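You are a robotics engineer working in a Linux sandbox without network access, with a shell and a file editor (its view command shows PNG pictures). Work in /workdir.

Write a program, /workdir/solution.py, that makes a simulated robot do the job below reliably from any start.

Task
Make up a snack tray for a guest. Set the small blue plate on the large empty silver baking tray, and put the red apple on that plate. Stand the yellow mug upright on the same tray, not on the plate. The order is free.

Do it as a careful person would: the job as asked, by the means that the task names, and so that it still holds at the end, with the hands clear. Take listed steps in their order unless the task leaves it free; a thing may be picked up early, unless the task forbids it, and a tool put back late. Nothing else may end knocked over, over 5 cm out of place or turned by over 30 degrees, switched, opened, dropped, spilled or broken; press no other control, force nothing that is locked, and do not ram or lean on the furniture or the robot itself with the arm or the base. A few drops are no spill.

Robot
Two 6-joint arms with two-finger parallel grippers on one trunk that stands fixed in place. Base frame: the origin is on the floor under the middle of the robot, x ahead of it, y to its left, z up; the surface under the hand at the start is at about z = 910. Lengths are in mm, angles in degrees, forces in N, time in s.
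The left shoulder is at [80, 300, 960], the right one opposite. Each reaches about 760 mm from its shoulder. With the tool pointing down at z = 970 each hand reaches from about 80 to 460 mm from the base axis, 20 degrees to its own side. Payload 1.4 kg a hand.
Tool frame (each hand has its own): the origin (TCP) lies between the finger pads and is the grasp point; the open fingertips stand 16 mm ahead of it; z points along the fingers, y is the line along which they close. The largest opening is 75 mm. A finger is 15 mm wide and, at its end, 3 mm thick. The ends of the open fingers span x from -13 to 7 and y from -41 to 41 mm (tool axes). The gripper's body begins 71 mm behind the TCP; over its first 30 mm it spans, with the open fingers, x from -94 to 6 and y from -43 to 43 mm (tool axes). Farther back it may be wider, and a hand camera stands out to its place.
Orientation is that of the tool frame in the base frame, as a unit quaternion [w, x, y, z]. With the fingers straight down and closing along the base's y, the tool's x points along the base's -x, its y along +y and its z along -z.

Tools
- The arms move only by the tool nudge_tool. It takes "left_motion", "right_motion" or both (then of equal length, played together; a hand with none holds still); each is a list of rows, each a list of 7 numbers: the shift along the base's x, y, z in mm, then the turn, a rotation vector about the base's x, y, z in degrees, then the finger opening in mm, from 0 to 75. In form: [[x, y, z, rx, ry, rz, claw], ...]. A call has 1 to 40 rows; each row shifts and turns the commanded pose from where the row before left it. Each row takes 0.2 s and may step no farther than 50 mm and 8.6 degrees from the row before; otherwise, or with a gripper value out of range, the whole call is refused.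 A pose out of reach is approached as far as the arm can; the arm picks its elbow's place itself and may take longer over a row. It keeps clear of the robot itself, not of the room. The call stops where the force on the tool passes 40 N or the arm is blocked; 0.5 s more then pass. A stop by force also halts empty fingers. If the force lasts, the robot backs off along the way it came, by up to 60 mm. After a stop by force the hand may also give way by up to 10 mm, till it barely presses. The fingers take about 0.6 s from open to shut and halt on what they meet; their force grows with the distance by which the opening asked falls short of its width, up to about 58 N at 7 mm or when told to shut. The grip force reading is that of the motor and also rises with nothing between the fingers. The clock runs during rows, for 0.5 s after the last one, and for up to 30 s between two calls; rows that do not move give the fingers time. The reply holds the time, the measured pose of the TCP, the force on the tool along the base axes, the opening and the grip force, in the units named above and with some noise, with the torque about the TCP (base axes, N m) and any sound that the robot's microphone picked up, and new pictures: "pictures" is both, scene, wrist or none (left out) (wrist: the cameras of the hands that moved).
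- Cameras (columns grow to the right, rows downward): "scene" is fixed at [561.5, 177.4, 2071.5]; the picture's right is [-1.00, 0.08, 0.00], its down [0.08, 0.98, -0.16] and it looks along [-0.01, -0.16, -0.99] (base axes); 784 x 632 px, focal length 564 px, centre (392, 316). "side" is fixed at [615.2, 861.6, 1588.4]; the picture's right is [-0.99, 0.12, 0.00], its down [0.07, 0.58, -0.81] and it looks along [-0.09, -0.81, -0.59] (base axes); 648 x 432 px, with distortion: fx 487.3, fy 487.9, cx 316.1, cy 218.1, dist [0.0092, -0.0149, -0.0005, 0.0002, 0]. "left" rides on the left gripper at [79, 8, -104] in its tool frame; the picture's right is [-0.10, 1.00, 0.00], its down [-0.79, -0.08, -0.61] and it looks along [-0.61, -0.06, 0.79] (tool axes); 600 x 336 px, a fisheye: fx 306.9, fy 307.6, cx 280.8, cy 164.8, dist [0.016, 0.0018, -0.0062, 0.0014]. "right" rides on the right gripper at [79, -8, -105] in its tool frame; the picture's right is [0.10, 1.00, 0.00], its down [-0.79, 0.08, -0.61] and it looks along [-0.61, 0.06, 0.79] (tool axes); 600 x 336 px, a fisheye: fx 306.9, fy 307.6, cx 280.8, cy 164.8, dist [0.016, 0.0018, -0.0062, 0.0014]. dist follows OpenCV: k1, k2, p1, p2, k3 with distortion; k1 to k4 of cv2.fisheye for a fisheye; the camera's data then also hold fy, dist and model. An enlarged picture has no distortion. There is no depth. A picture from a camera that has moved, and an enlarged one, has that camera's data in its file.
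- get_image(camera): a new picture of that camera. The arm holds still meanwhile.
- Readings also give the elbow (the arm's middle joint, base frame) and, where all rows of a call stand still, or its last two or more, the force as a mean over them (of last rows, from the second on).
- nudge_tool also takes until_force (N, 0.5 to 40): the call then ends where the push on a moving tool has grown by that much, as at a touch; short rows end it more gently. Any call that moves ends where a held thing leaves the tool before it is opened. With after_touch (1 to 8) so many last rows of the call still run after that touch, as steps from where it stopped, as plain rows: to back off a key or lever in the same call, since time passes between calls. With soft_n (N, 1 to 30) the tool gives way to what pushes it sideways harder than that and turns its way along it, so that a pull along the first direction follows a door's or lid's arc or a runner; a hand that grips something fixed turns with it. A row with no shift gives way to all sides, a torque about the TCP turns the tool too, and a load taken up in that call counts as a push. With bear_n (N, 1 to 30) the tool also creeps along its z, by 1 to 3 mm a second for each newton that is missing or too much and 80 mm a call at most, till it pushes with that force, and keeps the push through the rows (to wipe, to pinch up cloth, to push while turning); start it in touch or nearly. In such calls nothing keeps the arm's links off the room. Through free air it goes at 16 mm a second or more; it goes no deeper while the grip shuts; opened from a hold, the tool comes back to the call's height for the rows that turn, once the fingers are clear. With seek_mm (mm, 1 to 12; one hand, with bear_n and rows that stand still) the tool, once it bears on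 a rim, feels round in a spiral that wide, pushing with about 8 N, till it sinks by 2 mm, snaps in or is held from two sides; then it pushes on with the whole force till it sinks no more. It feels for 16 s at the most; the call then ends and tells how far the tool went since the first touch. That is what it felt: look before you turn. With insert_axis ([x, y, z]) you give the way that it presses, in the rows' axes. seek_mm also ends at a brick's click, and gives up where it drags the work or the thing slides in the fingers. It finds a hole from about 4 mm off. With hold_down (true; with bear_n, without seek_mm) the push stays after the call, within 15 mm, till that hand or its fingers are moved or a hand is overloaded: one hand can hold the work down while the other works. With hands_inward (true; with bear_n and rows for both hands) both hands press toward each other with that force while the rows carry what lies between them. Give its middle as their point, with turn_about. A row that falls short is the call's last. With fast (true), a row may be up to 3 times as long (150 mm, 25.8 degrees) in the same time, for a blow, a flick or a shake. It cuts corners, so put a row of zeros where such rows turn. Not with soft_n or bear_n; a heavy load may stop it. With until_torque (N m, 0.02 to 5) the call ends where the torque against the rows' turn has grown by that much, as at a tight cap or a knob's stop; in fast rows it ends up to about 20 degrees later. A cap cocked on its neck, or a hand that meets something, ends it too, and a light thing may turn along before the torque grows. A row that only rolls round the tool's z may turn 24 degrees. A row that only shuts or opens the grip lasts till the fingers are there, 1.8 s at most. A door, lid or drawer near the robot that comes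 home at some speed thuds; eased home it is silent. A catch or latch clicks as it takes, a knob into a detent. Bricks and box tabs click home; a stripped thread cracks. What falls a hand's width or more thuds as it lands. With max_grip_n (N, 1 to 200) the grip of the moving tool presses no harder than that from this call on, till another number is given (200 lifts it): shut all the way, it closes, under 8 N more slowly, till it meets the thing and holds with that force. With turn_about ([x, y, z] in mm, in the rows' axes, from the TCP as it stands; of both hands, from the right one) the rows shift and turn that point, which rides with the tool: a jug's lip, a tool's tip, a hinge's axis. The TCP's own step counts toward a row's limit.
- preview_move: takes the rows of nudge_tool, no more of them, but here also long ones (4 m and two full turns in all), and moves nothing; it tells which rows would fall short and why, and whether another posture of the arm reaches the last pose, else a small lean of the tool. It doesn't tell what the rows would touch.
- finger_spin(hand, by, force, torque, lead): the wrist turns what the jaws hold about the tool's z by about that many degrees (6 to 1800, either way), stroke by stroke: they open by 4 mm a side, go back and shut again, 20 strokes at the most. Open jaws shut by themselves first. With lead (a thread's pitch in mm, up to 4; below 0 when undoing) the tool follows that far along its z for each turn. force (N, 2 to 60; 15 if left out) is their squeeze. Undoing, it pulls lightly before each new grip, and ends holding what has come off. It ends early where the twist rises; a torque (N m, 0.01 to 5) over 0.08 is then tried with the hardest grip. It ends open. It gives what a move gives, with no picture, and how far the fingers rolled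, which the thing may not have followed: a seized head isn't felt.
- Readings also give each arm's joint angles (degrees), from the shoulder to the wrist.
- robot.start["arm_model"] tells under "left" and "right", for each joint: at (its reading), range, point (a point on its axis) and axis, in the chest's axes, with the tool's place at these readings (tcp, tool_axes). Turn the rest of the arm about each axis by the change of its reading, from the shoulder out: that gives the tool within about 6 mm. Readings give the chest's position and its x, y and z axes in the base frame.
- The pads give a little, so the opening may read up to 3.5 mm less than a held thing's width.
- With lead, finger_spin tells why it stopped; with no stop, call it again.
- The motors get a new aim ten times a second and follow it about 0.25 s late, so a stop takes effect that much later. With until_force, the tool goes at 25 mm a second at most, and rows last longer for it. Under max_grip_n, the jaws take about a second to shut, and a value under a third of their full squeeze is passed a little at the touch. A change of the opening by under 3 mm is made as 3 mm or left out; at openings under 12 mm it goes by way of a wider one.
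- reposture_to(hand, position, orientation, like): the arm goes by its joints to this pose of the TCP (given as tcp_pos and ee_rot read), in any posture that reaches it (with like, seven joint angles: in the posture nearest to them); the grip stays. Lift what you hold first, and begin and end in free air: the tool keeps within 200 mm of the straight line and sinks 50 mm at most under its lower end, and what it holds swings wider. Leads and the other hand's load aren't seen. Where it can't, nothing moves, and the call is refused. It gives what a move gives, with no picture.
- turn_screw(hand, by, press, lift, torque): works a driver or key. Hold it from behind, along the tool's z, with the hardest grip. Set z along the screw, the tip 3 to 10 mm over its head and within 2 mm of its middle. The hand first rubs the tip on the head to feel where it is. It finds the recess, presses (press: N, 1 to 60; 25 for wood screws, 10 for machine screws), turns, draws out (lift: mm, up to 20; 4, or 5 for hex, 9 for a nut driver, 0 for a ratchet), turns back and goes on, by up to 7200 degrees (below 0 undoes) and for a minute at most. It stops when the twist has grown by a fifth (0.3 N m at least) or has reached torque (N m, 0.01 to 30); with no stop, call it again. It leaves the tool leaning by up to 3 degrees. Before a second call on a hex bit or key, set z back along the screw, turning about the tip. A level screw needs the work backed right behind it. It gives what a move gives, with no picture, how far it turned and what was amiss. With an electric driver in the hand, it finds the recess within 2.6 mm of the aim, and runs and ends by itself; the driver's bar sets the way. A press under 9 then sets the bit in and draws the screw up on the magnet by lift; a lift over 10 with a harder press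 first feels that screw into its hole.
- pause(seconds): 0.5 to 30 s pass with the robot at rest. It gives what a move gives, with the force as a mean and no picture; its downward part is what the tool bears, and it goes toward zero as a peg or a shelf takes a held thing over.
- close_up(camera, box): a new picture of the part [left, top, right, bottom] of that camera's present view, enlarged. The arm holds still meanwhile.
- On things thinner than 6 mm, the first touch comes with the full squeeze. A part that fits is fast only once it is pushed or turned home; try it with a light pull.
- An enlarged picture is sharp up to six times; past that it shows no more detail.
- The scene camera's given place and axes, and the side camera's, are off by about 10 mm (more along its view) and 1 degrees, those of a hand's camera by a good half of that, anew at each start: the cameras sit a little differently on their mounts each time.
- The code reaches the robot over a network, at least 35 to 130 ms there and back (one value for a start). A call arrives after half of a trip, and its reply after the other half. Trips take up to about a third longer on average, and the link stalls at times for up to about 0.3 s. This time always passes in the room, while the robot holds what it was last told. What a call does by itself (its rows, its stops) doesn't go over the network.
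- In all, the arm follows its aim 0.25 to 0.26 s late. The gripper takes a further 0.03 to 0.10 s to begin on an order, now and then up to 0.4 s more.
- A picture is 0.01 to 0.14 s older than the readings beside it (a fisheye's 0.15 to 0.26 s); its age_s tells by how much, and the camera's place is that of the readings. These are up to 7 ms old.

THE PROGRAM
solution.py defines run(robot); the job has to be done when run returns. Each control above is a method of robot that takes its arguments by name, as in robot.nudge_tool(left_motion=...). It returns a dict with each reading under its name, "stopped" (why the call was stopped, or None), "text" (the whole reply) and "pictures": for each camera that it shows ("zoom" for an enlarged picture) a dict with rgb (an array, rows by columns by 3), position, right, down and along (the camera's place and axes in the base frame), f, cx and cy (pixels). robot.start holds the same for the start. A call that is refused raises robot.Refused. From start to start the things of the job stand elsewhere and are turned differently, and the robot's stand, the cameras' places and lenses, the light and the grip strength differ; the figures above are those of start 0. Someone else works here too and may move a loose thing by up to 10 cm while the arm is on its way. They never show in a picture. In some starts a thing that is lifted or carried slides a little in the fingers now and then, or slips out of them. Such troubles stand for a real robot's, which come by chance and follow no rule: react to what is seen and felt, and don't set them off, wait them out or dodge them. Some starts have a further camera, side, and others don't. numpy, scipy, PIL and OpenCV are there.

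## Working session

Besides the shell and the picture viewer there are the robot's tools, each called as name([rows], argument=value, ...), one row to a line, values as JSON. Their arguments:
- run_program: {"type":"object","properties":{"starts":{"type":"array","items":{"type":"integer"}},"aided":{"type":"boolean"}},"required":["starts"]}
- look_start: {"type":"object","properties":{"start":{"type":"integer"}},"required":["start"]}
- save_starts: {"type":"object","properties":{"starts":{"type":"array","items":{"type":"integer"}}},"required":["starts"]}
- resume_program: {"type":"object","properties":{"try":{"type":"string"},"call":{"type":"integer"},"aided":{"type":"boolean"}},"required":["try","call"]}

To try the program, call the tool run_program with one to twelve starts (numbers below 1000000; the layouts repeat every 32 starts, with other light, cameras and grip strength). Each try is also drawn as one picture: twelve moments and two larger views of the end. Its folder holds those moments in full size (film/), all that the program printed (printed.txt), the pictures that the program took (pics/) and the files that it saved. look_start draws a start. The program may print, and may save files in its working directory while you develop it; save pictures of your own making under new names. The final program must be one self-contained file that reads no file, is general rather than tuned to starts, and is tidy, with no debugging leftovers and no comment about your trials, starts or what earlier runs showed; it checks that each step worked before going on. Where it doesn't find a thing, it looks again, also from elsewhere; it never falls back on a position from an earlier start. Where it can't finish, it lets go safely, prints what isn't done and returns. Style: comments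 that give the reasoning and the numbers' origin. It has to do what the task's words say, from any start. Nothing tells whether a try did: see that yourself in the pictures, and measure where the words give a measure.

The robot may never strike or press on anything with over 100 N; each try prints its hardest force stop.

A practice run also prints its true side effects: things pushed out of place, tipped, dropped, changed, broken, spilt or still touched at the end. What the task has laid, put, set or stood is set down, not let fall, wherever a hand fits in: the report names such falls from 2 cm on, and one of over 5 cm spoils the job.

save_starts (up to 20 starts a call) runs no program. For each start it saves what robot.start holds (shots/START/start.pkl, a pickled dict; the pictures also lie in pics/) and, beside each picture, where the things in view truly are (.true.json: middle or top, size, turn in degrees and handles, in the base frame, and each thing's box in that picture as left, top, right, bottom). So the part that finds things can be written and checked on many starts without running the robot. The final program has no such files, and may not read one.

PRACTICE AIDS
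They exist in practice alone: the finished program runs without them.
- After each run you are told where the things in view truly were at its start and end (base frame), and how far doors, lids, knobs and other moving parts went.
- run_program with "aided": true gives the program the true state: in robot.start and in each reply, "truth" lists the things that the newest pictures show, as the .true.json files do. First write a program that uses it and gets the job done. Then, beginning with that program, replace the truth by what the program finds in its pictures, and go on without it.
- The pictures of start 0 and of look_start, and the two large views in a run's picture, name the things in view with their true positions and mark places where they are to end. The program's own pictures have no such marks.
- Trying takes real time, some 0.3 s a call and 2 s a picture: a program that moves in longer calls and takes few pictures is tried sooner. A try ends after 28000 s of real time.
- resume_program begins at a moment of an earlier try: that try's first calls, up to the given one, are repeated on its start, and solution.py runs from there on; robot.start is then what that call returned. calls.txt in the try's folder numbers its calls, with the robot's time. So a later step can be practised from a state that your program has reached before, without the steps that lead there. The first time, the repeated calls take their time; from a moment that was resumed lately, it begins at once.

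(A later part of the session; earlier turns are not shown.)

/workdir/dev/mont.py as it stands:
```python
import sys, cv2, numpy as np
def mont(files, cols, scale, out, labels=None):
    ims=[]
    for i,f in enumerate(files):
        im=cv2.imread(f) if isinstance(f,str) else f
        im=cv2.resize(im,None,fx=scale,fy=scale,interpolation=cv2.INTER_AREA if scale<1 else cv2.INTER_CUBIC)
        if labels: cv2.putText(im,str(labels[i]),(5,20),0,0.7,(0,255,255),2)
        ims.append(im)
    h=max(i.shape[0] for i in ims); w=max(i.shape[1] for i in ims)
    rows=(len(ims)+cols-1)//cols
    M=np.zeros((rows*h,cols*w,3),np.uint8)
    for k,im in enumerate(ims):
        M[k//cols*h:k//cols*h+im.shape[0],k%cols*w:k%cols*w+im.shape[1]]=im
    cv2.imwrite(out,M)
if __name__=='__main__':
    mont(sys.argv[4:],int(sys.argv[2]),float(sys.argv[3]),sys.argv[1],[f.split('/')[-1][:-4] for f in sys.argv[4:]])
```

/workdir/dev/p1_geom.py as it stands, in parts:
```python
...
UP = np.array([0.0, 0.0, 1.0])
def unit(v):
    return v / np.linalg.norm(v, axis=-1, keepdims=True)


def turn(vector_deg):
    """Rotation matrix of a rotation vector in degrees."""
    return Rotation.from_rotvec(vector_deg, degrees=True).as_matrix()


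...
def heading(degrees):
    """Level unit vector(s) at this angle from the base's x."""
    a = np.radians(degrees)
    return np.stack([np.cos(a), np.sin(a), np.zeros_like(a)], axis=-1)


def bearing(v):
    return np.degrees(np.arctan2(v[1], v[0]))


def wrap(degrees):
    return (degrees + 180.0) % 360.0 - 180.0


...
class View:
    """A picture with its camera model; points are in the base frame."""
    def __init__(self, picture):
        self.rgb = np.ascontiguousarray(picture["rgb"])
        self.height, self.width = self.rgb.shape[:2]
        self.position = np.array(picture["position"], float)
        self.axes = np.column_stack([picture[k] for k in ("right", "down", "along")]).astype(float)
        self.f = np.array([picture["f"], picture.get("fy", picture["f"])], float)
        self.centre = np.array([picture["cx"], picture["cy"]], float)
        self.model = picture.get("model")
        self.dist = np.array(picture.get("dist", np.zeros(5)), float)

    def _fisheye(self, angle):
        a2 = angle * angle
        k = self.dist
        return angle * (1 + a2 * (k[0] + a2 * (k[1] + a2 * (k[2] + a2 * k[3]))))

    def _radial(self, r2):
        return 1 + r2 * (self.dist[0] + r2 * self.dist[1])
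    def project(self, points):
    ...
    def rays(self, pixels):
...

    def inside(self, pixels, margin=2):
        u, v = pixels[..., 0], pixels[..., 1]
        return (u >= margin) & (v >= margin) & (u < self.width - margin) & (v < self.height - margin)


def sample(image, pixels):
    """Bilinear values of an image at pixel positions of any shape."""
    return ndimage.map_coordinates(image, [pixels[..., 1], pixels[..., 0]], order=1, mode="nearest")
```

View /workdir/view/a.png

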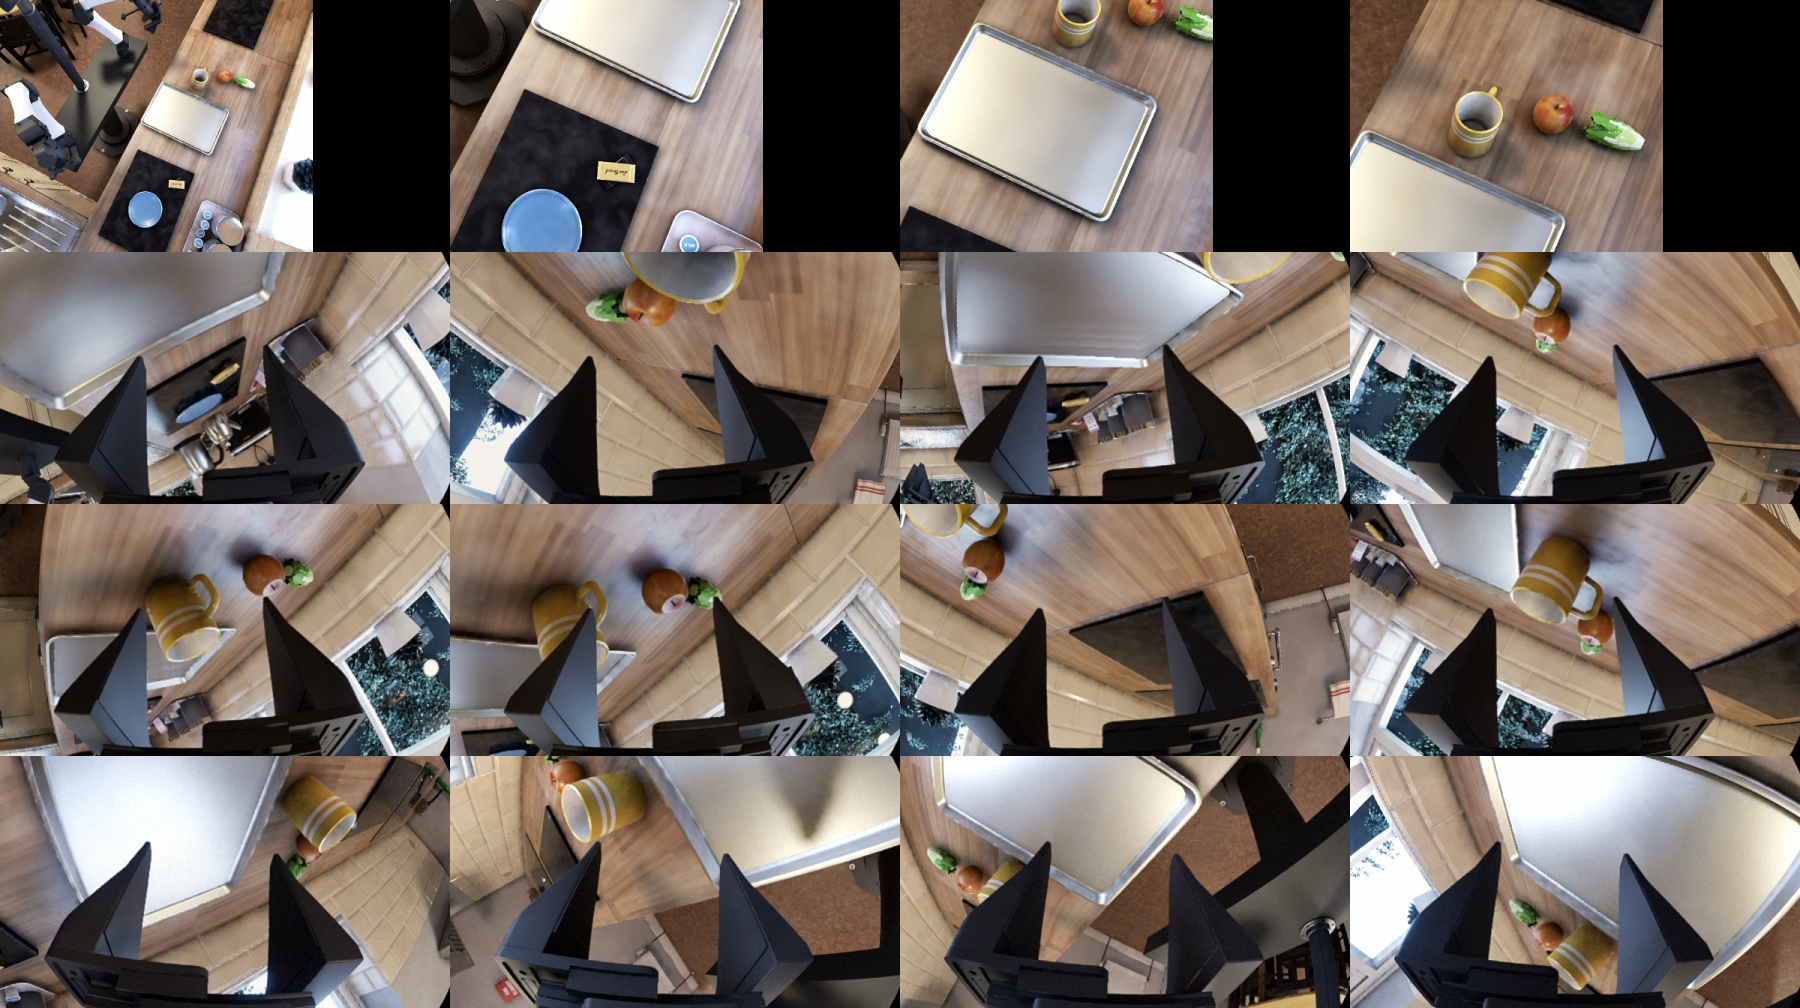

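```bash
cd /workdir; cat > dev/manh.py <<'E'
exec(open('dev/p1_geom.py').read()+open('dev/p2_arm.py').read())
import pickle
np.set_printoptions(precision=1, suppress=True, linewidth=170)
lsd=cv2.createLineSegmentDetector()
def true_rot(v):
    g=cv2.cvtColor(v.rgb,cv2.COLOR_RGB2GRAY)
    g=cv2.createCLAHE(3,(6,4)).apply(g)
    S=lsd.detect(g)[0][:,0]; a,b=S[:,:2],S[:,2:]
    m=(a+b)/2; ln=np.linalg.norm(a-b,axis=1)
    hand=(m[:,1]>110)&(abs(m[:,0]-280)<110+(m[:,1]-110)*0.8)&((abs(m[:,0]-280)>60)|(m[:,1]>265))
    k=(ln>12)&~hand&(m[:,0]<585)&(m[:,0]>6)&(m[:,1]>4)&(m[:,1]<332)
    a,b,ln=a[k],b[k],ln[k]
    n=unit(np.cross(v.rays(a),v.rays(b)))
    def score(rv,s):
        e=np.degrees(np.abs(n@turn(rv).T)).min(1)
        return (ln*np.exp(-0.5*(e/s)**2)).sum()
    G=np.mgrid[-8:9:2,-8:9:2,-8:9:2].reshape(3,-1).T
    x=G[np.argmax([score(g,1.5) for g in G])].astype(float)
    for s in (1.2,0.7):
        x=optimize.minimize(lambda x:-score(x,s),x,method='Nelder-Mead',options=dict(initial_simplex=x+np.vstack([np.zeros(3),np.eye(3)]))).x
    N=n@turn(x).T; e=np.degrees(np.abs(N)); ax=e.argmin(1); ok=e.min(1)<1.2
    J=np.cross(N[ok],np.eye(3)[ax[ok]])*(ln[ok]/20)[:,None]
    return x, np.sqrt(np.diag(np.linalg.inv(J.T@J+1e-3*np.eye(3))))
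if __name__=='__main__':
  for s in (2,4,8):
    L=pickle.load(open(f'runs/004_start{s}/log.pkl','rb'))
    for l in L:
        if l['tag']!='v': continue
        v=View(l['pictures'][l['side']]); x,sd=true_rot(v)
        if sd.max()<0.7: print(s,l['side'][0],'world',x,'tool',l['R'].T@x,'sd',sd.max().round(1),np.array(l['q'])[[0,1,3,4,5,6]].astype(int))
E
python3 dev/manh.py
```

```text
2 l world [1.5 2.5 1.3] tool [ 1.7  2.2 -1.6] sd 0.1 [ 19  34  50  57  70 -65]
2 l world [-1.1  1.1  0.1] tool [-0.9  1.2 -0.5] sd 0.1 [  1  21  68  52 107  70]
2 l world [1.1 2.5 1.2] tool [ 0.7  2.5 -1.4] sd 0.1 [ 15  16  73  57  76 -34]
2 l world [-1.7  2.   0.4] tool [-0.4  2.  -1.6] sd 0.1 [-18  -5  96  47  71  23]
2 l world [-0.6  2.4  1.3] tool [ 1.7  1.6 -1.6] sd 0.1 [-13   5  83  59  77 -62]
2 l world [-0.6  1.8  1.9] tool [ 0.9  1.8 -1.8] sd 0.2 [ -8  21  63  61  89 -49]
2 l world [-2.   1.9  0.5] tool [-1.   2.5 -0.7] sd 0.1 [-16  15  65  74  97  43]
2 l world [-1.2  2.5  0.8] tool [-0.4  2.1 -2. ] sd 0.1 [-12   1  88  61  67  14]
2 l world [-0.9  2.2  1.4] tool [ 0.6  2.5 -1.2] sd 0.1 [ -5  36  39  81  99 -10]
2 l world [1.3 2.  1.4] tool [-0.2  2.6 -1.1] sd 0.1 [27 21 62 79 93 -8]
2 l world [1.7 1.7 0.7] tool [-2.   1.5 -0.3] sd 0.1 [36 34 36 81 92 38]
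2 l world [0.8 2.1 0.9] tool [ 0.6  2.3 -0.3] sd 0.1 [ 18  10  78  67 101 -24]
2 l world [-1.4  2.1  0.6] tool [ 0.7  2.3 -0.9] sd 0.1 [-13   2  86  50  90 -10]
2 l world [-1.   2.3  1.1] tool [-0.7  2.1 -1.6] sd 0.1 [-7 38 36 65 80 15]
2 r world [ 0.   0.3 -1.3] tool [ 0.3 -0.5  1.2] sd 0.1 [28 45 35 67 70 35]
2 r world [-0.7  0.1 -2. ] tool [-0.3  1.7  1.1] sd 0.1 [ 52  28  68  38  94 -77]
2 r world [-1.3 -0.2 -1.3] tool [-0.   1.6  1. ] sd 0.1 [ 36  28  51  81  82 -72]
2 r world [ 0.2  0.1 -1.8] tool [0.3 1.1 1.4] sd 0.1 [ 41  26  77  33 109 -48]
2 r world [ 0.4 -0.3 -1.2] tool [-0.3 -0.5  1.2] sd 0.1 [15 24 63 79 80 29]
2 r world [ 0.1  0.7 -1.3] tool [0.6 0.2 1.3] sd 0.1 [36 19 71 42 77  3]
2 r world [ 0.9 -0.1 -1. ] tool [-0.1 -0.5  1.2] sd 0.1 [ 43  21  71  39 104  46]
2 r world [-1.   0.2 -2. ] tool [-1.   1.8  1. ] sd 0.1 [  26   32   66   38   73 -107]
2 r world [ 0.6 -0.5 -1.3] tool [ 0.  -0.9  1.2] sd 0.1 [36 39 38 68 93 40]
2 r world [ 0.2 -0.5 -1.5] tool [-0.6 -0.8  1.3] sd 0.2 [32 43 33 71 92 99]
2 r world [-1.   0.5 -1.7] tool [0.  1.7 1.2] sd 0.1 [ 42  37  58  40  73 -64]
2 r world [ 0.1 -0.1 -1.3] tool [-0.1 -0.9  0.9] sd 0.1 [26 14 92 37 61 58]
2 r world [-0.3  0.4 -1.6] tool [0.4 0.8 1.4] sd 0.1 [ 24   6  88  54  81 -47]
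2 r world [-0.6  0.4 -1.7] tool [-0.2  1.4  1.2] sd 0.1 [ 29  41  40  60  88 -71]
4 l world [ 1.6 -1.4 -2.5] tool [0.3 0.2 3.3] sd 0.1 [ 19  34  51  57  70 -65]
4 l world [ 0.8  1.9 -3.3] tool [-0.3  1.6  3.5] sd 0.2 [  1  21  67  53 107  70]
4 l world [ 1.8 -1.1 -1.8] tool [-0.6  0.4  2.6] sd 0.1 [ 15  16  74  57  76 -34]
4 l world [ 1.5 -0.2 -3.3] tool [0.8 0.8 3.5] sd 0.1 [-18  -5  96  48  72  24]
4 l world [ 1.4 -0.4 -2.1] tool [-0.1 -0.1  2.6] sd 0.2 [-13   6  83  59  77 -62]
4 l world [ 1.2  0.7 -2.7] tool [0.7 0.  2.9] sd 0.2 [ -8  21  63  61  89 -49]
4 l world [-0.4  0.9 -3.4] tool [0.8 1.5 3.2] sd 0.2 [-16  15  64  74  98  43]
4 l world [ 1.3 -0.3 -2.6] tool [0.1 0.6 2.9] sd 0.1 [-13   1  87  61  67  14]
4 l world [ 0.4  1.4 -2.5] tool [0.6 0.8 2.7] sd 0.1 [ -5  37  37  82  99 -10]
4 l world [ 1.2  0.2 -2.4] tool [-0.2  0.6  2.6] sd 0.1 [27 21 62 79 93 -9]
4 l world [ 2.3 -0.3 -2.2] tool [-1.2  0.3  2.9] sd 0.1 [36 34 36 82 92 38]
4 l world [ 1.6  0.9 -2.5] tool [0.2 0.7 3. ] sd 0.1 [ 18   9  79  67 101 -24]
4 l world [ 1.5  1.1 -2.8] tool [0.6 0.6 3.2] sd 0.1 [-13   2  86  50  90 -10]
4 l world [ 1.6  0.4 -2.6] tool [0.2 0.8 3. ] sd 0.2 [-7 36 38 64 80 15]
4 r world [-0.3 -0.3  0.7] tool [ 0.1  0.2 -0.8] sd 0.1 [28 46 34 68 70 34]
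4 r world [-0.8  0.2  1.5] tool [-0.8 -0.6 -1.4] sd 0.1 [ 52  28  68  38  94 -77]
4 r world [-0.3 -0.4  1.1] tool [ 0.1  0.  -1.2] sd 0.1 [ 36  28  50  81  83 -72]
4 r world [-0.6 -0.   1.5] tool [-0.4 -0.6 -1.5] sd 0.1 [ 41  26  77  33 110 -48]
4 r world [ 0.4 -0.6  1. ] tool [-0.6 -0.3 -1.1] sd 0.1 [15 24 62 79 80 29]
4 r world [-0.3 -0.5  0.9] tool [-0.3  0.1 -1.1] sd 0.1 [36 19 71 42 76  3]
4 r world [-0.6  0.   1.1] tool [-0.2  0.5 -1.1] sd 0.1 [ 43  21  71  39 104  46]
4 r world [-0.2 -0.3  1.2] tool [ 0.1 -0.6 -1. ] sd 0.1 [  26   32   66   38   74 -106]
4 r world [-0.3  0.3  1.4] tool [-0.3  0.8 -1.2] sd 0.1 [35 41 35 69 93 40]
4 r world [-0.3  0.6  1.3] tool [ 0.7  0.6 -1.1] sd 0.2 [32 43 33 71 91 99]
4 r world [-0.8 -0.2  1.2] tool [-0.8  0.  -1.2] sd 0.1 [ 42  37  57  41  73 -64]
4 r world [-0.2 -0.8  1.1] tool [-0.1  0.3 -1.4] sd 0.1 [26 14 92 37 61 58]
4 r world [ 0.  -0.7  0.7] tool [ 0.3 -0.4 -0.8] sd 0.1 [ 24   6  87  54  82 -47]
4 r world [-0.1 -0.1  1.3] tool [-0.2 -0.7 -1.1] sd 0.1 [ 29  42  38  61  88 -71]
8 l world [-1.4  1.8 -1. ] tool [ 1.8 -1.5 -0.7] sd 0.2 [ 19  34  50  57  70 -65]
8 l world [-1.3  0.5 -0.2] tool [-0.2  1.3 -0.5] sd 0.2 [  1  21  67  53 107  70]
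8 l world [-1.8  1.2  0.5] tool [ 1.4 -0.6 -1.6] sd 0.2 [ 15  16  73  57  76 -34]
8 l world [-1.9  0.   0.6] tool [ 0.8  0.5 -1.7] sd 0.2 [-17  -5  96  47  72  24]
8 l world [-2.8 -0.9  0.4] tool [ 0.5 -2.3 -1.8] sd 0.3 [-13   6  83  59  77 -62]
8 l world [-2.3 -0.3  0.9] tool [ 0.9 -1.  -2. ] sd 0.3 [ -8  21  64  61  89 -50]
8 l world [-1.8 -0.2  0.4] tool [ 0.8  1.3 -1.1] sd 0.1 [-16  15  64  74  97  43]
8 l world [-1.9  0.6  1.2] tool [ 0.8  0.4 -2.1] sd 0.2 [-13   1  87  61  67  14]
8 l world [-2.2  0.1  0.7] tool [ 1.8  0.2 -1.4] sd 0.2 [ -6  36  39  81  99 -10]
8 l world [-0.8 -0.8  2.5] tool [-0.5 -0.8 -2.6] sd 0.2 [27 21 63 79 93 -9]
8 l world [ 1.6 -8.2  6.1] tool [-3.1 -9.5 -2.9] sd 0.1 [36 33 37 81 92 38]
8 l world [-1.7 -2.9 -1.5] tool [-0.3 -3.7  0.4] sd 0.2 [ 18   9  79  66 101 -24]
8 l world [-2.  -0.3 -0. ] tool [ 1.5 -0.1 -1.3] sd 0.2 [-13   2  86  50  90 -10]
8 l world [-1.8  0.5  0.4] tool [ 0.9  0.8 -1.5] sd 0.2 [-7 38 35 65 80 15]
8 r world [ 1.  -0.8 -0.2] tool [-1.  -0.9  0. ] sd 0.1 [28 48 31 69 71 35]
8 r world [-0.4  0.5  0.5] tool [-0.6 -0.3 -0.3] sd 0.1 [ 52  28  68  38  94 -77]
8 r world [ 0.2 -7.9  1. ] tool [ 7.   1.9 -3.2] sd 0.1 [ 36  28  51  81  83 -72]
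8 r world [ 0.1 -6.2  0.7] tool [ 5.8 -1.9 -1.4] sd 0.2 [ 41  26  77  33 110 -48]
8 r world [ 0.9 -9.2 -1.5] tool [-2.9 -8.9 -0.4] sd 0.2 [15 24 62 79 80 30]
8 r world [ 0.5  0.1 -0.3] tool [-0.1 -0.3  0.5] sd 0.2 [36 19 71 41 76  3]
8 r world [ 0.6 -1.   1.1] tool [-1.4 -0.5 -0.6] sd 0.2 [ 43  22  70  39 104  46]
8 r world [-0.  -9.   0.7] tool [ 5.8  4.4 -5.4] sd 0.2 [  26   32   67   37   73 -106]
8 r world [ 0.8 -0.6 -0.1] tool [-0.8 -0.6  0.3] sd 0.1 [35 40 36 68 93 40]
8 r world [ 0.2 -0.6 -1.4] tool [-0.7 -0.7  1.1] sd 0.3 [32 44 32 72 91 99]
8 r world [-0.2 -7.4  1. ] tool [ 4.8  1.  -5.6] sd 0.2 [ 42  37  58  40  73 -63]
8 r world [ 1.  -1.1 -0.9] tool [-1.4 -1.1  0.2] sd 0.1 [26 14 91 37 61 58]
8 r world [0.7 0.2 0.7] tool [-0.6 -0.8 -0.2] sd 0.2 [ 24   6  87  54  82 -47]
8 r world [ 0.1 -7.6  0.7] tool [ 7.   0.2 -3. ] sd 0.1 [ 29  41  40  59  88 -71]
```

```bash
cd /workdir
cat > dev/col.py <<'E'
exec(open('dev/p1_geom.py').read())
import pickle,sys,json; sys.path.insert(0,'dev')
from mont import mont
ims=[]
def maps(rgb):
    l=np.log(cv2.GaussianBlur(rgb.astype(np.float32),(0,0),0.8)+6)
    a=l[...,0]-l[...,1]; b=l[...,1]-l[...,2]
    f=lambda x,lo,hi: cv2.applyColorMap(np.clip((x-lo)/(hi-lo)*255,0,255).astype(np.uint8),cv2.COLORMAP_TURBO)
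    return [rgb[...,::-1].copy(),f(a,0,1),f(b-a,-0.4,1.0)]
for s,i in [(4,9),(4,12),(2,11),(8,10),(2,0),(8,0)]:
    l=pickle.load(open(f'runs/004_start{s}/log.pkl','rb'))[i]
    rgb=list(l['pictures'].values())[0]['rgb']
    if i==0:
        v=View(l['pictures']['scene']); Y,X=np.mgrid[0:336,0:600]
        px=v.project(np.stack([900-Y*1.9,600-X*1.9,X*0+910],-1)).astype(np.float32)
        rgb=cv2.remap(rgb,px[...,0],px[...,1],cv2.INTER_LINEAR)
    ims+=maps(rgb)
mont(ims,3,0.85,'view/a.png')
E
python3 dev/col.py
```

```text
(no output)
```

View /workdir/view/a.png

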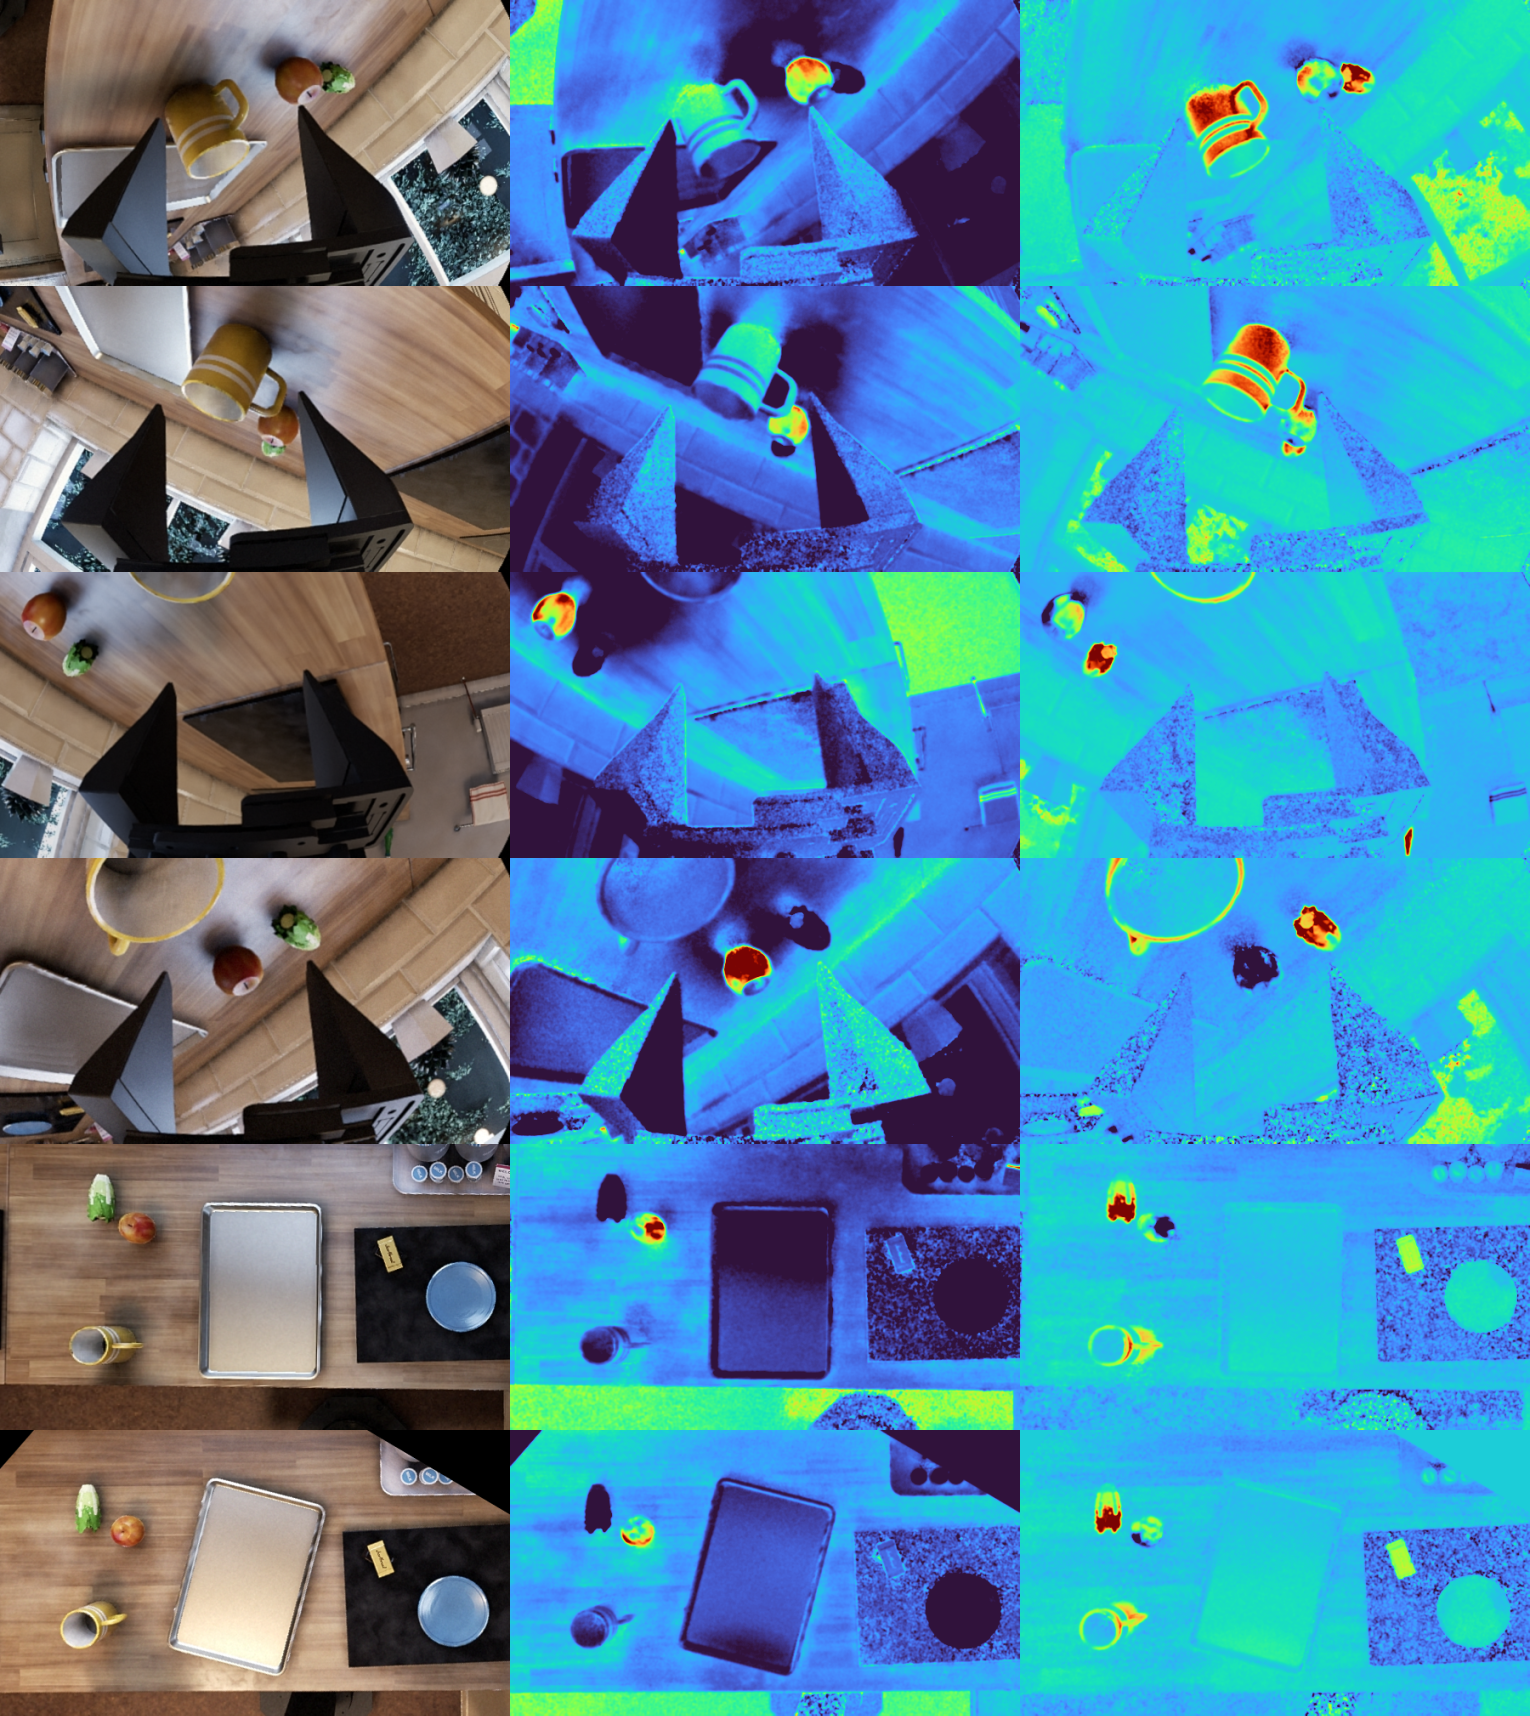

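```bash
cd /workdir; python3 - <<'E'
s=open('dev/p1_geom.py').read()
s=s.replace('''        self.dist = np.array(picture.get("dist", np.zeros(5)), float)
''','''        self.dist = np.array(picture.get("dist", np.zeros(5)), float)
        self.hidden = np.zeros((self.height, self.width), np.uint8)    # where the robot's own hand is
        # Ratios of the colour channels hardly change with shade; the 8 keeps the grain of dark parts quiet.
        logs = np.log(cv2.GaussianBlur(self.rgb.astype(np.float32), (0, 0), 0.8) + 8)
        self.light = logs.mean(axis=2)
        self.red = logs[..., 0] - logs[..., 1]
        self.warm = logs[..., 1] - logs[..., 2]
''')
s=s.replace('''    def inside(self, pixels, margin=2):
        u, v = pixels[..., 0], pixels[..., 1]
        return (u >= margin) & (v >= margin) & (u < self.width - margin) & (v < self.height - margin)
''','''    def shows(self, pixels):
        """Which pixel positions lie within the picture and are not behind the hand."""
        u, v = np.round(pixels[..., 0]).astype(int), np.round(pixels[..., 1]).astype(int)
        within = (u >= 2) & (v >= 2) & (u < self.width - 2) & (v < self.height - 2)
        return within & (self.hidden[np.where(within, v, 0), np.where(within, u, 0)] == 0)

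    def pixels_per_mm(self, point):
        return self.f[0] / np.linalg.norm(point - self.position)
''')
open('dev/p1_geom.py','w').write(s)
E
cat > dev/p4_vision.py <<'E'


def revolved(profile):
    """Surface points of a round thing from its (radius, height) profile."""
    ring = heading(np.arange(0, 360, 5.0))
    return np.concatenate([r * ring + h * UP for r, h in profile])


def tray_rim():
    half = np.array([TRAY_SIZE[0], TRAY_SIZE[1], 0]) / 2 - [TRAY_CORNER, TRAY_CORNER, 0]
    ring = heading(np.arange(2.5, 360, 5.0))
    return np.sign(ring) * half + TRAY_CORNER * ring + (TRAY_SIZE[2] - 2) * UP


class Shape:
    """What a thing looks like: its surface about the middle of its foot, and a map of its colour."""

    def __init__(self, name, surface, colour, contrast, mouth=None):
        self.name, self.surface, self.colour, self.contrast, self.mouth = name, surface, colour, contrast, mouth
        self.middle = UP * surface[:, 2].max() / 2
        self.radius = np.linalg.norm(surface[:, :2], axis=1).max()

    def edges(self, view, foot, R, count=90):
        """Points on the thing's outline (own frame) and picture directions that lead out of its colour."""
        loops = [(self.surface, 1.0)] + ([] if self.mouth is None else [(self.mouth, -1.0)])
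        points, normals = [], []
        for cloud, sign in loops:
            pixels = view.project(foot + cloud @ R.T)
            order = cv2.convexHull(pixels.astype(np.float32), returnPoints=False)[:, 0]
            order = np.append(order, order[0])
            run = np.append(0, np.cumsum(np.linalg.norm(np.diff(pixels[order], axis=0), axis=1)))
            at = np.linspace(0, run[-1], count, endpoint=False)
            spread = np.column_stack([np.interp(at, run, cloud[order, k]) for k in range(3)])
            pixels = view.project(foot + spread @ R.T)
            along = np.roll(pixels, -1, axis=0) - np.roll(pixels, 1, axis=0)
            normal = unit(along[:, ::-1] * [1, -1] + 1e-9)
            points.append(spread)
            normals.append(normal * sign * np.sign((normal * (pixels - pixels.mean(0))).sum()))
        return np.concatenate(points), np.concatenate(normals)


class Sighting:
    """Where a thing was seen: the middle of its foot, its orientation, and how much of its outline fitted."""

    def __init__(self, foot, R, matched=0.0, visible=0.0):
        self.foot, self.R, self.matched, self.visible = foot, R, matched, visible

    @property
    def tilt(self):
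        return np.degrees(np.arccos(np.clip(self.R[2, 2], -1, 1)))


def blue(view):
    return np.clip(-view.red - view.warm, 0.0, 0.7) * np.clip(view.light - 3.3, 0, 1)


def red(view):
    """The apple runs from red to orange; the mug's yellow and the pinkish sachets are held down."""
    beyond_orange = np.maximum(view.warm - 2.2 * view.red, 0)
    return np.clip(view.red + 0.4 * np.minimum(view.warm, 0.9) - 0.6 * beyond_orange, 0.25, 1.1)


def yellow(view):
    """Wood has about equal red and warm ratios; lettuce has a negative red one."""
    return np.clip(view.warm - view.red + 3 * np.minimum(view.red + 0.02, 0), -0.05, 0.6)


def metal(view):
    """The tray's rim mirrors the white ceiling and window, so it is less red than the wood."""
    return -np.clip(view.red, -0.1, 0.35)


def fit_outline(view, shape, start, freedom, reaches):
    """Moves a shape until its outline lies on colour edges of the picture.

    freedom: how far (mm, degrees) x, y, z and the turns about them are likely to be from `start`.
    reaches: how far (mm) to look for the edge in each round.
    """
    colour = shape.colour(view)
    freedom = np.maximum(np.array(freedom, float), 1e-3)
    scale = view.pixels_per_mm(start.foot + shape.middle)
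    blur = max(1.0, 0.7 * scale)
    x = np.zeros(6)

    def placed(x):
        R = turn(x[3:] * freedom[3:]) @ start.R
        return start.foot + x[:3] * freedom[:3] + (start.R - R) @ shape.middle, R

    for reach in reaches:
        foot, R = placed(x)
        points, normals = shape.edges(view, foot, R)
        pixels = view.project(foot + points @ R.T)
        span = max(reach * scale, 2.0)
        offsets = np.arange(-np.ceil(span + 2 * blur), np.ceil(span + 2 * blur) + 0.1, 0.5)
        across = pixels[:, None] + offsets[:, None] * normals[:, None]
        fall = -ndimage.gaussian_filter1d(sample(colour, across), 2 * blur, axis=1, order=1) * 5 * blur
        fall *= ndimage.minimum_filter1d(view.shows(across), int(4 * blur) | 1, axis=1)
        best = np.argmax(fall * np.exp(-0.5 * (offsets / span) ** 2) * (np.abs(offsets) <= span), axis=1)
        strength = fall[np.arange(len(best)), best] / shape.contrast
        shown = view.shows(pixels + 2 * blur * normals) & view.shows(pixels - 2 * blur * normals)
        use = shown & (strength > 0.5)
        if use.sum() < 12:
            return Sighting(foot, R)
        found = (pixels + offsets[best, None] * normals)[use]
        weight = np.sqrt(np.minimum(strength[use], 1.5) / 1.5)
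        slack = max(0.3 * span, 1.0 * scale, 0.8)

        def misses(x):
            foot, R = placed(x)
            return ((view.project(foot + points[use] @ R.T) - found) * normals[use]).sum(1)

        def residuals(x):
            # Far misses count less (Cauchy), and neighbouring points share their errors, hence the half.
            m = misses(x) / slack
            return np.concatenate([0.5 * weight * np.sign(m) * np.sqrt(np.log1p(m * m)) * 2, x])

        x = optimize.least_squares(residuals, x, method="lm", max_nfev=80).x
    close = np.abs(misses(x)) < max(1.8 * scale, 1.2)
    return Sighting(*placed(x), close.sum() / max(shown.sum(), 1), shown.mean())


def likely_places(view, shape, places, R, count):
    """Those of the given foot places at which the shape's outline best parts its colour from the rest."""
    colour = shape.colour(view)
    scale = view.pixels_per_mm(places.mean(0) + shape.middle)
    middles = view.project(places + shape.middle)
    around = cv2.GaussianBlur(colour * (view.hidden == 0), (0, 0), 0.5 * shape.radius * scale)
    places = places[np.argsort(-sample(around, middles))[:6000]]
    size = int(4 * scale) | 1
    inner = cv2.dilate(cv2.blur(colour, (3, 3)), np.ones((size, size), np.uint8))
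    outer = cv2.blur(colour, (size, size))
    score = np.zeros(len(places))
    cell = np.floor(places[:, :2] / 80) @ [1, 1000]       # the outline changes with the place
    for key in np.unique(cell):
        here = cell == key
        points, normals = shape.edges(view, places[here].mean(0), R, 36)
        pixels = view.project(places[here, None] + points @ R.T)
        inside, outside = pixels - 2.5 * scale * normals, pixels + 7 * scale * normals
        shown = view.shows(inside) & view.shows(outside)
        step = np.minimum(sample(inner, inside) - sample(outer, outside), 2.5 * shape.contrast)
        score[here] = (step * shown).sum(1) / np.maximum(shown.sum(1), 0.5 * len(points))
    best = []
    while len(best) < count and score.max() > 0.35 * shape.contrast:
        best.append(places[score.argmax()])
        score[np.linalg.norm(places - best[-1], axis=1) < 20] = 0
    return best


def grid(low, high, z, step=4.0):
    x, y = np.mgrid[low[0]:high[0]:step, low[1]:high[1]:step]
    return np.column_stack([x.ravel(), y.ravel(), np.full(x.size, z)])


def find(view, shape, places, freedom, R=np.eye(3), least=0.5):
    """The best sighting of a shape among the given foot places, or None."""
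    fits = [fit_outline(view, shape, Sighting(place, R), freedom, (9, 6, 4, 3, 3))
            for place in likely_places(view, shape, places, R, 3)]
    fits = [fit for fit in fits if fit.matched >= least and fit.visible >= 0.3]
    return max(fits, key=lambda fit: fit.matched * np.sqrt(fit.visible), default=None)


def top_view(view, image, z, step):
    """An image of this view as seen from straight above at height z, over the work area; rows run along x."""
    x, y = np.mgrid[AREA[0][0]:AREA[1][0]:step, AREA[0][1]:AREA[1][1]:step]
    pixels = view.project(np.stack([x, y, np.full(x.shape, float(z))], -1))
    return sample(image, pixels), view.shows(pixels), np.stack([x, y], -1)


def find_tray(view):
    """The tray: a bright rectangle of its size whose rim is less red and more streaked than the wood round it."""
    step, z = 3.0, TOP + TRAY_SIZE[2]
    light, shown, xy = top_view(view, view.light, z, step)
    grey = top_view(view, metal(view), z, step)[0]
    streaks = np.minimum(ndimage.gaussian_gradient_magnitude(light, 0.7), 0.15)
    rimlike = ((grey + 1.5 * streaks) * shown + -0.2 * ~shown).astype(np.float32)
    dark = ((light < np.percentile(light[shown], 70) - 0.9) | ~shown).astype(np.float32)
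    k = np.arange(-85, 86) * step
    offsets = np.stack(np.meshgrid(k, k, indexing="ij"), -1)
    best = (-1.0, None)
    for yaw in np.arange(-90.0, 90.0, 3.0):
        depth = tray_depth(offsets @ turn([0, 0, yaw])[:2, :2])
        rim, beyond, floor = (depth > 0) & (depth < 12), (depth < -5) & (depth > -15), depth > 20
        score = (cv2.filter2D(rimlike, -1, rim / rim.sum() - beyond / beyond.sum())
                 - 0.3 * cv2.filter2D(dark, -1, floor / floor.sum()))
        if score.max() > best[0]:
            place = xy.reshape(-1, 2)[score.argmax()]
            best = (score.max(), Sighting(np.append(place, TOP), turn([0, 0, yaw])))
    fit = fit_outline(view, TRAY, best[1], [10, 10, 6, 0, 0, 3], (8, 5, 4))
    fit.score = best[0]
    return fit


def tray_depth(local):
    """How far points (tray's own x, y) lie inside its outer edge; negative outside."""
    d = np.abs(local[..., :2]) - (np.array(TRAY_SIZE[:2]) / 2 - TRAY_CORNER)
    return TRAY_CORNER - np.linalg.norm(np.maximum(d, 0), axis=-1) - np.minimum(d.max(-1), 0)


PLATE = Shape("plate", revolved([(45, 0), (75, 17), (74, 18.5)]), blue, 0.12)
APPLE = Shape("apple", revolved([(32.7 * np.cos(a) ** 0.85, 30 + 30 * np.sin(a))
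                                 for a in np.radians(np.arange(-84, 85, 8))]), red, 0.12)
MUG = Shape("mug", revolved([(36, 0)] + [(40, h) for h in np.linspace(6, 91, 8)]), yellow, 0.12,
            mouth=revolved([(36, 91)]))
TRAY = Shape("tray", tray_rim(), metal, 0.06)
E
cat > dev/p0_const.py <<'E'
TOP = 910.0
TRAY_SIZE = (390.0, 270.0, 18.0)
TRAY_CORNER = 22.0
AREA = ((200.0, -750.0), (1000.0, 750.0))
E
cat > dev/lib.py <<'E'
import os,pickle,sys,json,time
exec(''.join(open('/workdir/dev/'+f).read() for f in sorted(os.listdir('/workdir/dev')) if f.startswith('p') and f[1].isdigit() and f.endswith('.py')))
sys.path.insert(0,'/workdir/dev')
from mont import mont
np.set_printoptions(precision=1, suppress=True, linewidth=170)
def draw(im,view,shape,fit,col=(0,255,0),k=1):
    if fit is None: return
    pts,_=shape.edges(view,fit.foot,fit.R,60)
    for u in view.project(fit.foot+pts@fit.R.T):
        if np.all(np.abs(u)<5000): cv2.circle(im,tuple(((u+.5)*k-.5).round().astype(int).tolist()),1,col,-1)
E
cat > dev/t_scene.py <<'E'
exec(open('dev/lib.py').read())
ims=[];lab=[]
for s in sorted(int(x) for x in os.listdir('shots')):
    if not os.path.exists(f'shots/{s}/start.pkl'): continue
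    d=pickle.load(open(f'shots/{s}/start.pkl','rb'))
    cam=sys.argv[1]
    th={t['name']:t for t in json.load(open(f'shots/{s}/pics/000_{cam}.true.json'))['things']}
    v=View(d['pictures'][cam]); t0=time.time()
    im=v.rgb[...,::-1].copy(); o=f'{s}'
    f=find_tray(v); draw(im,v,TRAY,f); t1=time.time()
    e0=f.foot[:2]-th['baking tray']['centre'][:2]
    o+=f" tray {e0} z{f.foot[2]-910:.0f} {wrap(2*(bearing(f.R[:,0])-th['baking tray']['yaw']))/2:.1f} m{f.matched:.2f} s{f.score:.2f}"
    for sh,n,z in ((PLATE,'small plate',924),(APPLE,'eating apple',910),(MUG,'mug',910)):
        f=find(v,sh,grid(*AREA,z),[10,10,0,0,0,0],least=0.2); draw(im,v,sh,f)
        if f is None or n not in th: o+=f' | {sh.name} None'; continue
        c=np.array(th[n]['centre'][:2])
        if n=='mug': c=c-18*heading(th[n]['yaw'])[:2]
        o+=f' | {sh.name} {f.foot[:2]-c-e0} m{f.matched:.2f}'
    print(o,f'{t1-t0:.1f} {time.time()-t1:.1f}')
    cv2.imwrite(f'view/sc_{s}.png',im)
E
python3 dev/t_scene.py scene
```

```text
0 tray [0.9 8.7] z-11 -0.5 m0.82 s0.22 | plate [-5.7 12. ] m1.00 | apple [ 2.7 -0.6] m1.00 | mug [2.1 0.8] m0.72 0.7 0.4
1 tray [-11.2 -10. ] z-0 -0.0 m0.74 s0.20 | plate [2.4 1.5] m0.70 | apple [3.8 3.9] m1.00 | mug [2.6 5.8] m0.89 0.7 0.4
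2 tray [-8.3 -8.6] z-1 -0.9 m0.87 s0.20 | plate [-6.2  0.9] m0.83 | apple [1.3 0.9] m0.91 | mug [3.2 0.5] m0.51 0.7 0.4
3 tray [-5.1 -6.7] z11 -0.6 m0.68 s0.20 | plate [ 1.1 -6. ] m0.84 | apple [6.5 8. ] m1.00 | mug [ 4.2 10.4] m0.58 0.7 0.4
4 tray [11.5 21.4] z-9 -0.6 m0.88 s0.20 | plate [-5.1  5.9] m0.96 | apple [ 1.6 -2.7] m1.00 | mug [-0.2 -1.7] m0.76 0.7 0.4
5 tray [  4.1 -23.9] z11 -0.0 m0.99 s0.24 | plate [-1.5 -6.8] m0.78 | apple [3.6 2.4] m1.00 | mug [3.5 5.5] m0.83 0.7 0.4
6 tray [-17.7  -3. ] z11 0.7 m0.64 s0.17 | plate [  8.5 -13.4] m0.74 | apple [9.3 4.9] m1.00 | mug [3.8 7.3] m0.45 0.7 0.5
7 tray [  6.5 -17.5] z13 -0.7 m0.96 s0.19 | plate [-0.6 -5. ] m0.83 | apple [8.7 4.6] m0.97 | mug [6.5 5.8] m0.93 0.8 0.5
8 tray [  1.2 -31.9] z2 0.8 m0.98 s0.21 | plate [ 1.2 -5.4] m0.74 | apple [-4.   5.9] m1.00 | mug [-5.7  2.8] m0.78 0.8 0.5
9 tray [0.6 1. ] z-2 -0.2 m0.71 s0.19 | plate [4.  3.3] m0.86 | apple [-0.8  2.7] m1.00 | mug [-1.3  2. ] m0.88 0.8 0.5
10 tray [ 5.  -7.8] z-8 -0.7 m0.90 s0.22 | plate [-1.8  7. ] m0.87 | apple [ 0.7 -1.7] m1.00 | mug [ 1.1 -0.8] m0.87 0.8 0.4
11 tray [  3.7 -23.5] z-6 -0.1 m0.71 s0.19 | plate [ 1.3 -3.7] m0.80 | apple [-2.5  0.4] m1.00 | mug [-4.5 -2.7] m0.75 0.7 0.5
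12 tray [ 16.2 -12.5] z3 0.4 m1.00 s0.22 | plate [ 0.9 -3.2] m0.70 | apple [ 0.3 -0.1] m0.93 | mug [-2.8  1.7] m0.83 0.7 0.5
13 tray [ -1.5 -10.3] z-7 1.4 m0.96 s0.22 | plate [9.4 4.2] m1.00 | apple [-8.5 -0.5] m1.00 | mug [-7.8 -3.7] m0.88 0.7 0.5
14 tray [-4.6  3.1] z-5 0.0 m1.00 s0.24 | plate [1.4 1.5] m0.88 | apple [ 0.3 -0.9] m1.00 | mug [-1.7  0.1] m0.95 0.7 0.5
15 tray [  2.7 -15.6] z4 -1.3 m0.99 s0.26 | plate [-7.  -0.3] m0.88 | apple [ 4.9 -1.1] m1.00 | mug [3.5 4.2] m0.89 0.8 0.4
16 tray [-22.   -4.3] z3 0.8 m1.00 s0.29 | plate [ 1.8 -2.9] m0.91 | apple [-1.5  0.3] m1.00 | mug [0.8 2.3] m0.75 0.8 0.5
17 tray [-6.4 -8.5] z10 -0.5 m0.98 s0.24 | plate [ 3.4 -5.3] m0.82 | apple [2.6 1.8] m1.00 | mug [2.  3.7] m0.96 0.8 0.5
18 tray [-2.9 -0.4] z-4 0.8 m0.99 s0.24 | plate [4.3 7.7] m0.92 | apple [-7.4 -0.6] m0.99 | mug [-4.8 -2.1] m0.79 0.8 0.5
19 tray [19.8 -1.9] z-5 -0.1 m1.00 s0.25 | plate [1.1 3.3] m0.86 | apple [-0.5  1.7] m1.00 | mug [0.5 0.2] m0.80 0.8 0.5
20 tray [ -4.7 -12.8] z-14 0.0 m0.50 s0.17 | plate [-4.3  6.8] m0.87 | apple [-3.4 -2.4] m1.00 | mug [ 0.  -4.6] m0.74 0.8 0.5
21 tray [  6.4 -10. ] z-7 0.9 m0.88 s0.20 | plate [-0.2  0.5] m0.74 | apple [-2.7 -1.2] m0.91 | mug [ 0.4 -3. ] m0.82 0.8 0.4
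22 tray [-6.6 21.1] z2 -0.1 m1.00 s0.23 | plate [0. 5.] m0.72 | apple [ 0.6 -0.2] m1.00 | mug [0.6 1.4] m0.76 0.7 0.5
23 tray [ 26.7 -14.2] z-1 0.4 m0.80 s0.21 | plate [ 0.3 -4. ] m0.82 | apple [-8.9  1.2] m1.00 | mug None 0.7 0.5
24 tray [-4.2  9.3] z8 0.5 m1.00 s0.23 | plate [-0.6 -4.1] m0.79 | apple [-1.5  1.2] m1.00 | mug [-6.1  1.7] m0.86 0.7 0.4
25 tray [-8.1  5.7] z-4 -0.6 m1.00 s0.20 | plate [-4.3  1. ] m0.91 | apple [ 2.5 -1.5] m1.00 | mug [2.6 2.5] m0.81 0.8 0.4
26 tray [-34.9   1.8] z-13 -0.1 m0.89 s0.18 | plate [-1.2 10.1] m0.92 | apple [-1.7 -4. ] m0.97 | mug [ 4.1 -0.9] m0.68 0.7 0.4
27 tray [-1.2 -1. ] z7 0.5 m0.97 s0.20 | plate [7.9 1.6] m0.83 | apple [-0.9  8.7] m0.92 | mug [-2.1  8. ] m0.86 0.7 0.4
28 tray [-7.9 18.1] z-6 0.8 m0.99 s0.21 | plate [9.4 3.5] m0.93 | apple [-6.   0.8] m1.00 | mug [-6.7 -2.6] m0.89 0.8 0.4
29 tray [ 1.6 -9.7] z-13 1.0 m1.00 s0.18 | plate [ 3.7 -0.6] m0.73 | apple [-3.2 -1.8] m0.96 | mug [-4.7 -7.2] m0.79 0.7 0.5
30 tray [-4.6 15.8] z16 -0.5 m0.70 s0.17 | plate [-5.5 -4.2] m0.71 | apple [ 7.7 10.1] m1.00 | mug [ 1.6 14.9] m0.73 0.8 0.4
31 tray [-11.6   3.2] z-14 1.0 m1.00 s0.22 | plate [7.8 3.4] m0.73 | apple [-5.6 -4. ] m1.00 | mug [-3.8 -5.7] m0.83 0.7 0.5
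32 tray [ -6.4 -13.5] z6 0.7 m0.77 s0.21 | plate [ 2.9 -6.6] m0.74 | apple [-2.1  3.1] m1.00 | mug [-4.5  3.4] m0.83 0.8 0.5
34 tray [ -2.  -23.6] z-4 -0.3 m0.93 s0.25 | plate [-6.7 -0.1] m0.74 | apple [-1.7 -2.2] m1.00 | mug [3.4 0.1] m0.61 0.8 0.4
35 tray [  8.7 -15.2] z3 -0.4 m1.00 s0.18 | plate [-1.8 -1.6] m0.89 | apple [-0.8  1.3] m1.00 | mug [-2.2  0.7] m0.82 0.8 0.5
36 tray [12.1  0.2] z7 -0.2 m0.81 s0.19 | plate [-5.6 -2.8] m0.77 | apple [ 7.1 11. ] m1.00 | mug [1.6 9.1] m0.79 0.8 0.5
37 tray [14.6 27. ] z6 0.4 m0.96 s0.24 | plate [2.1 0.2] m0.74 | apple [-1.7  4.3] m1.00 | mug [-4.1  3. ] m0.84 0.8 0.5
38 tray [-11.9  -6.6] z-13 0.8 m0.81 s0.20 | plate [3.3 2.9] m0.92 | apple [-0.4 -0.5] m1.00 | mug [ 0.6 -1.7] m0.68 0.8 0.5
39 tray [-9.8 -3.4] z-4 0.3 m0.94 s0.26 | plate [3.1 6.4] m0.94 | apple [-1.1  0. ] m0.90 | mug [-2.1  0.2] m0.77 0.8 0.5
```

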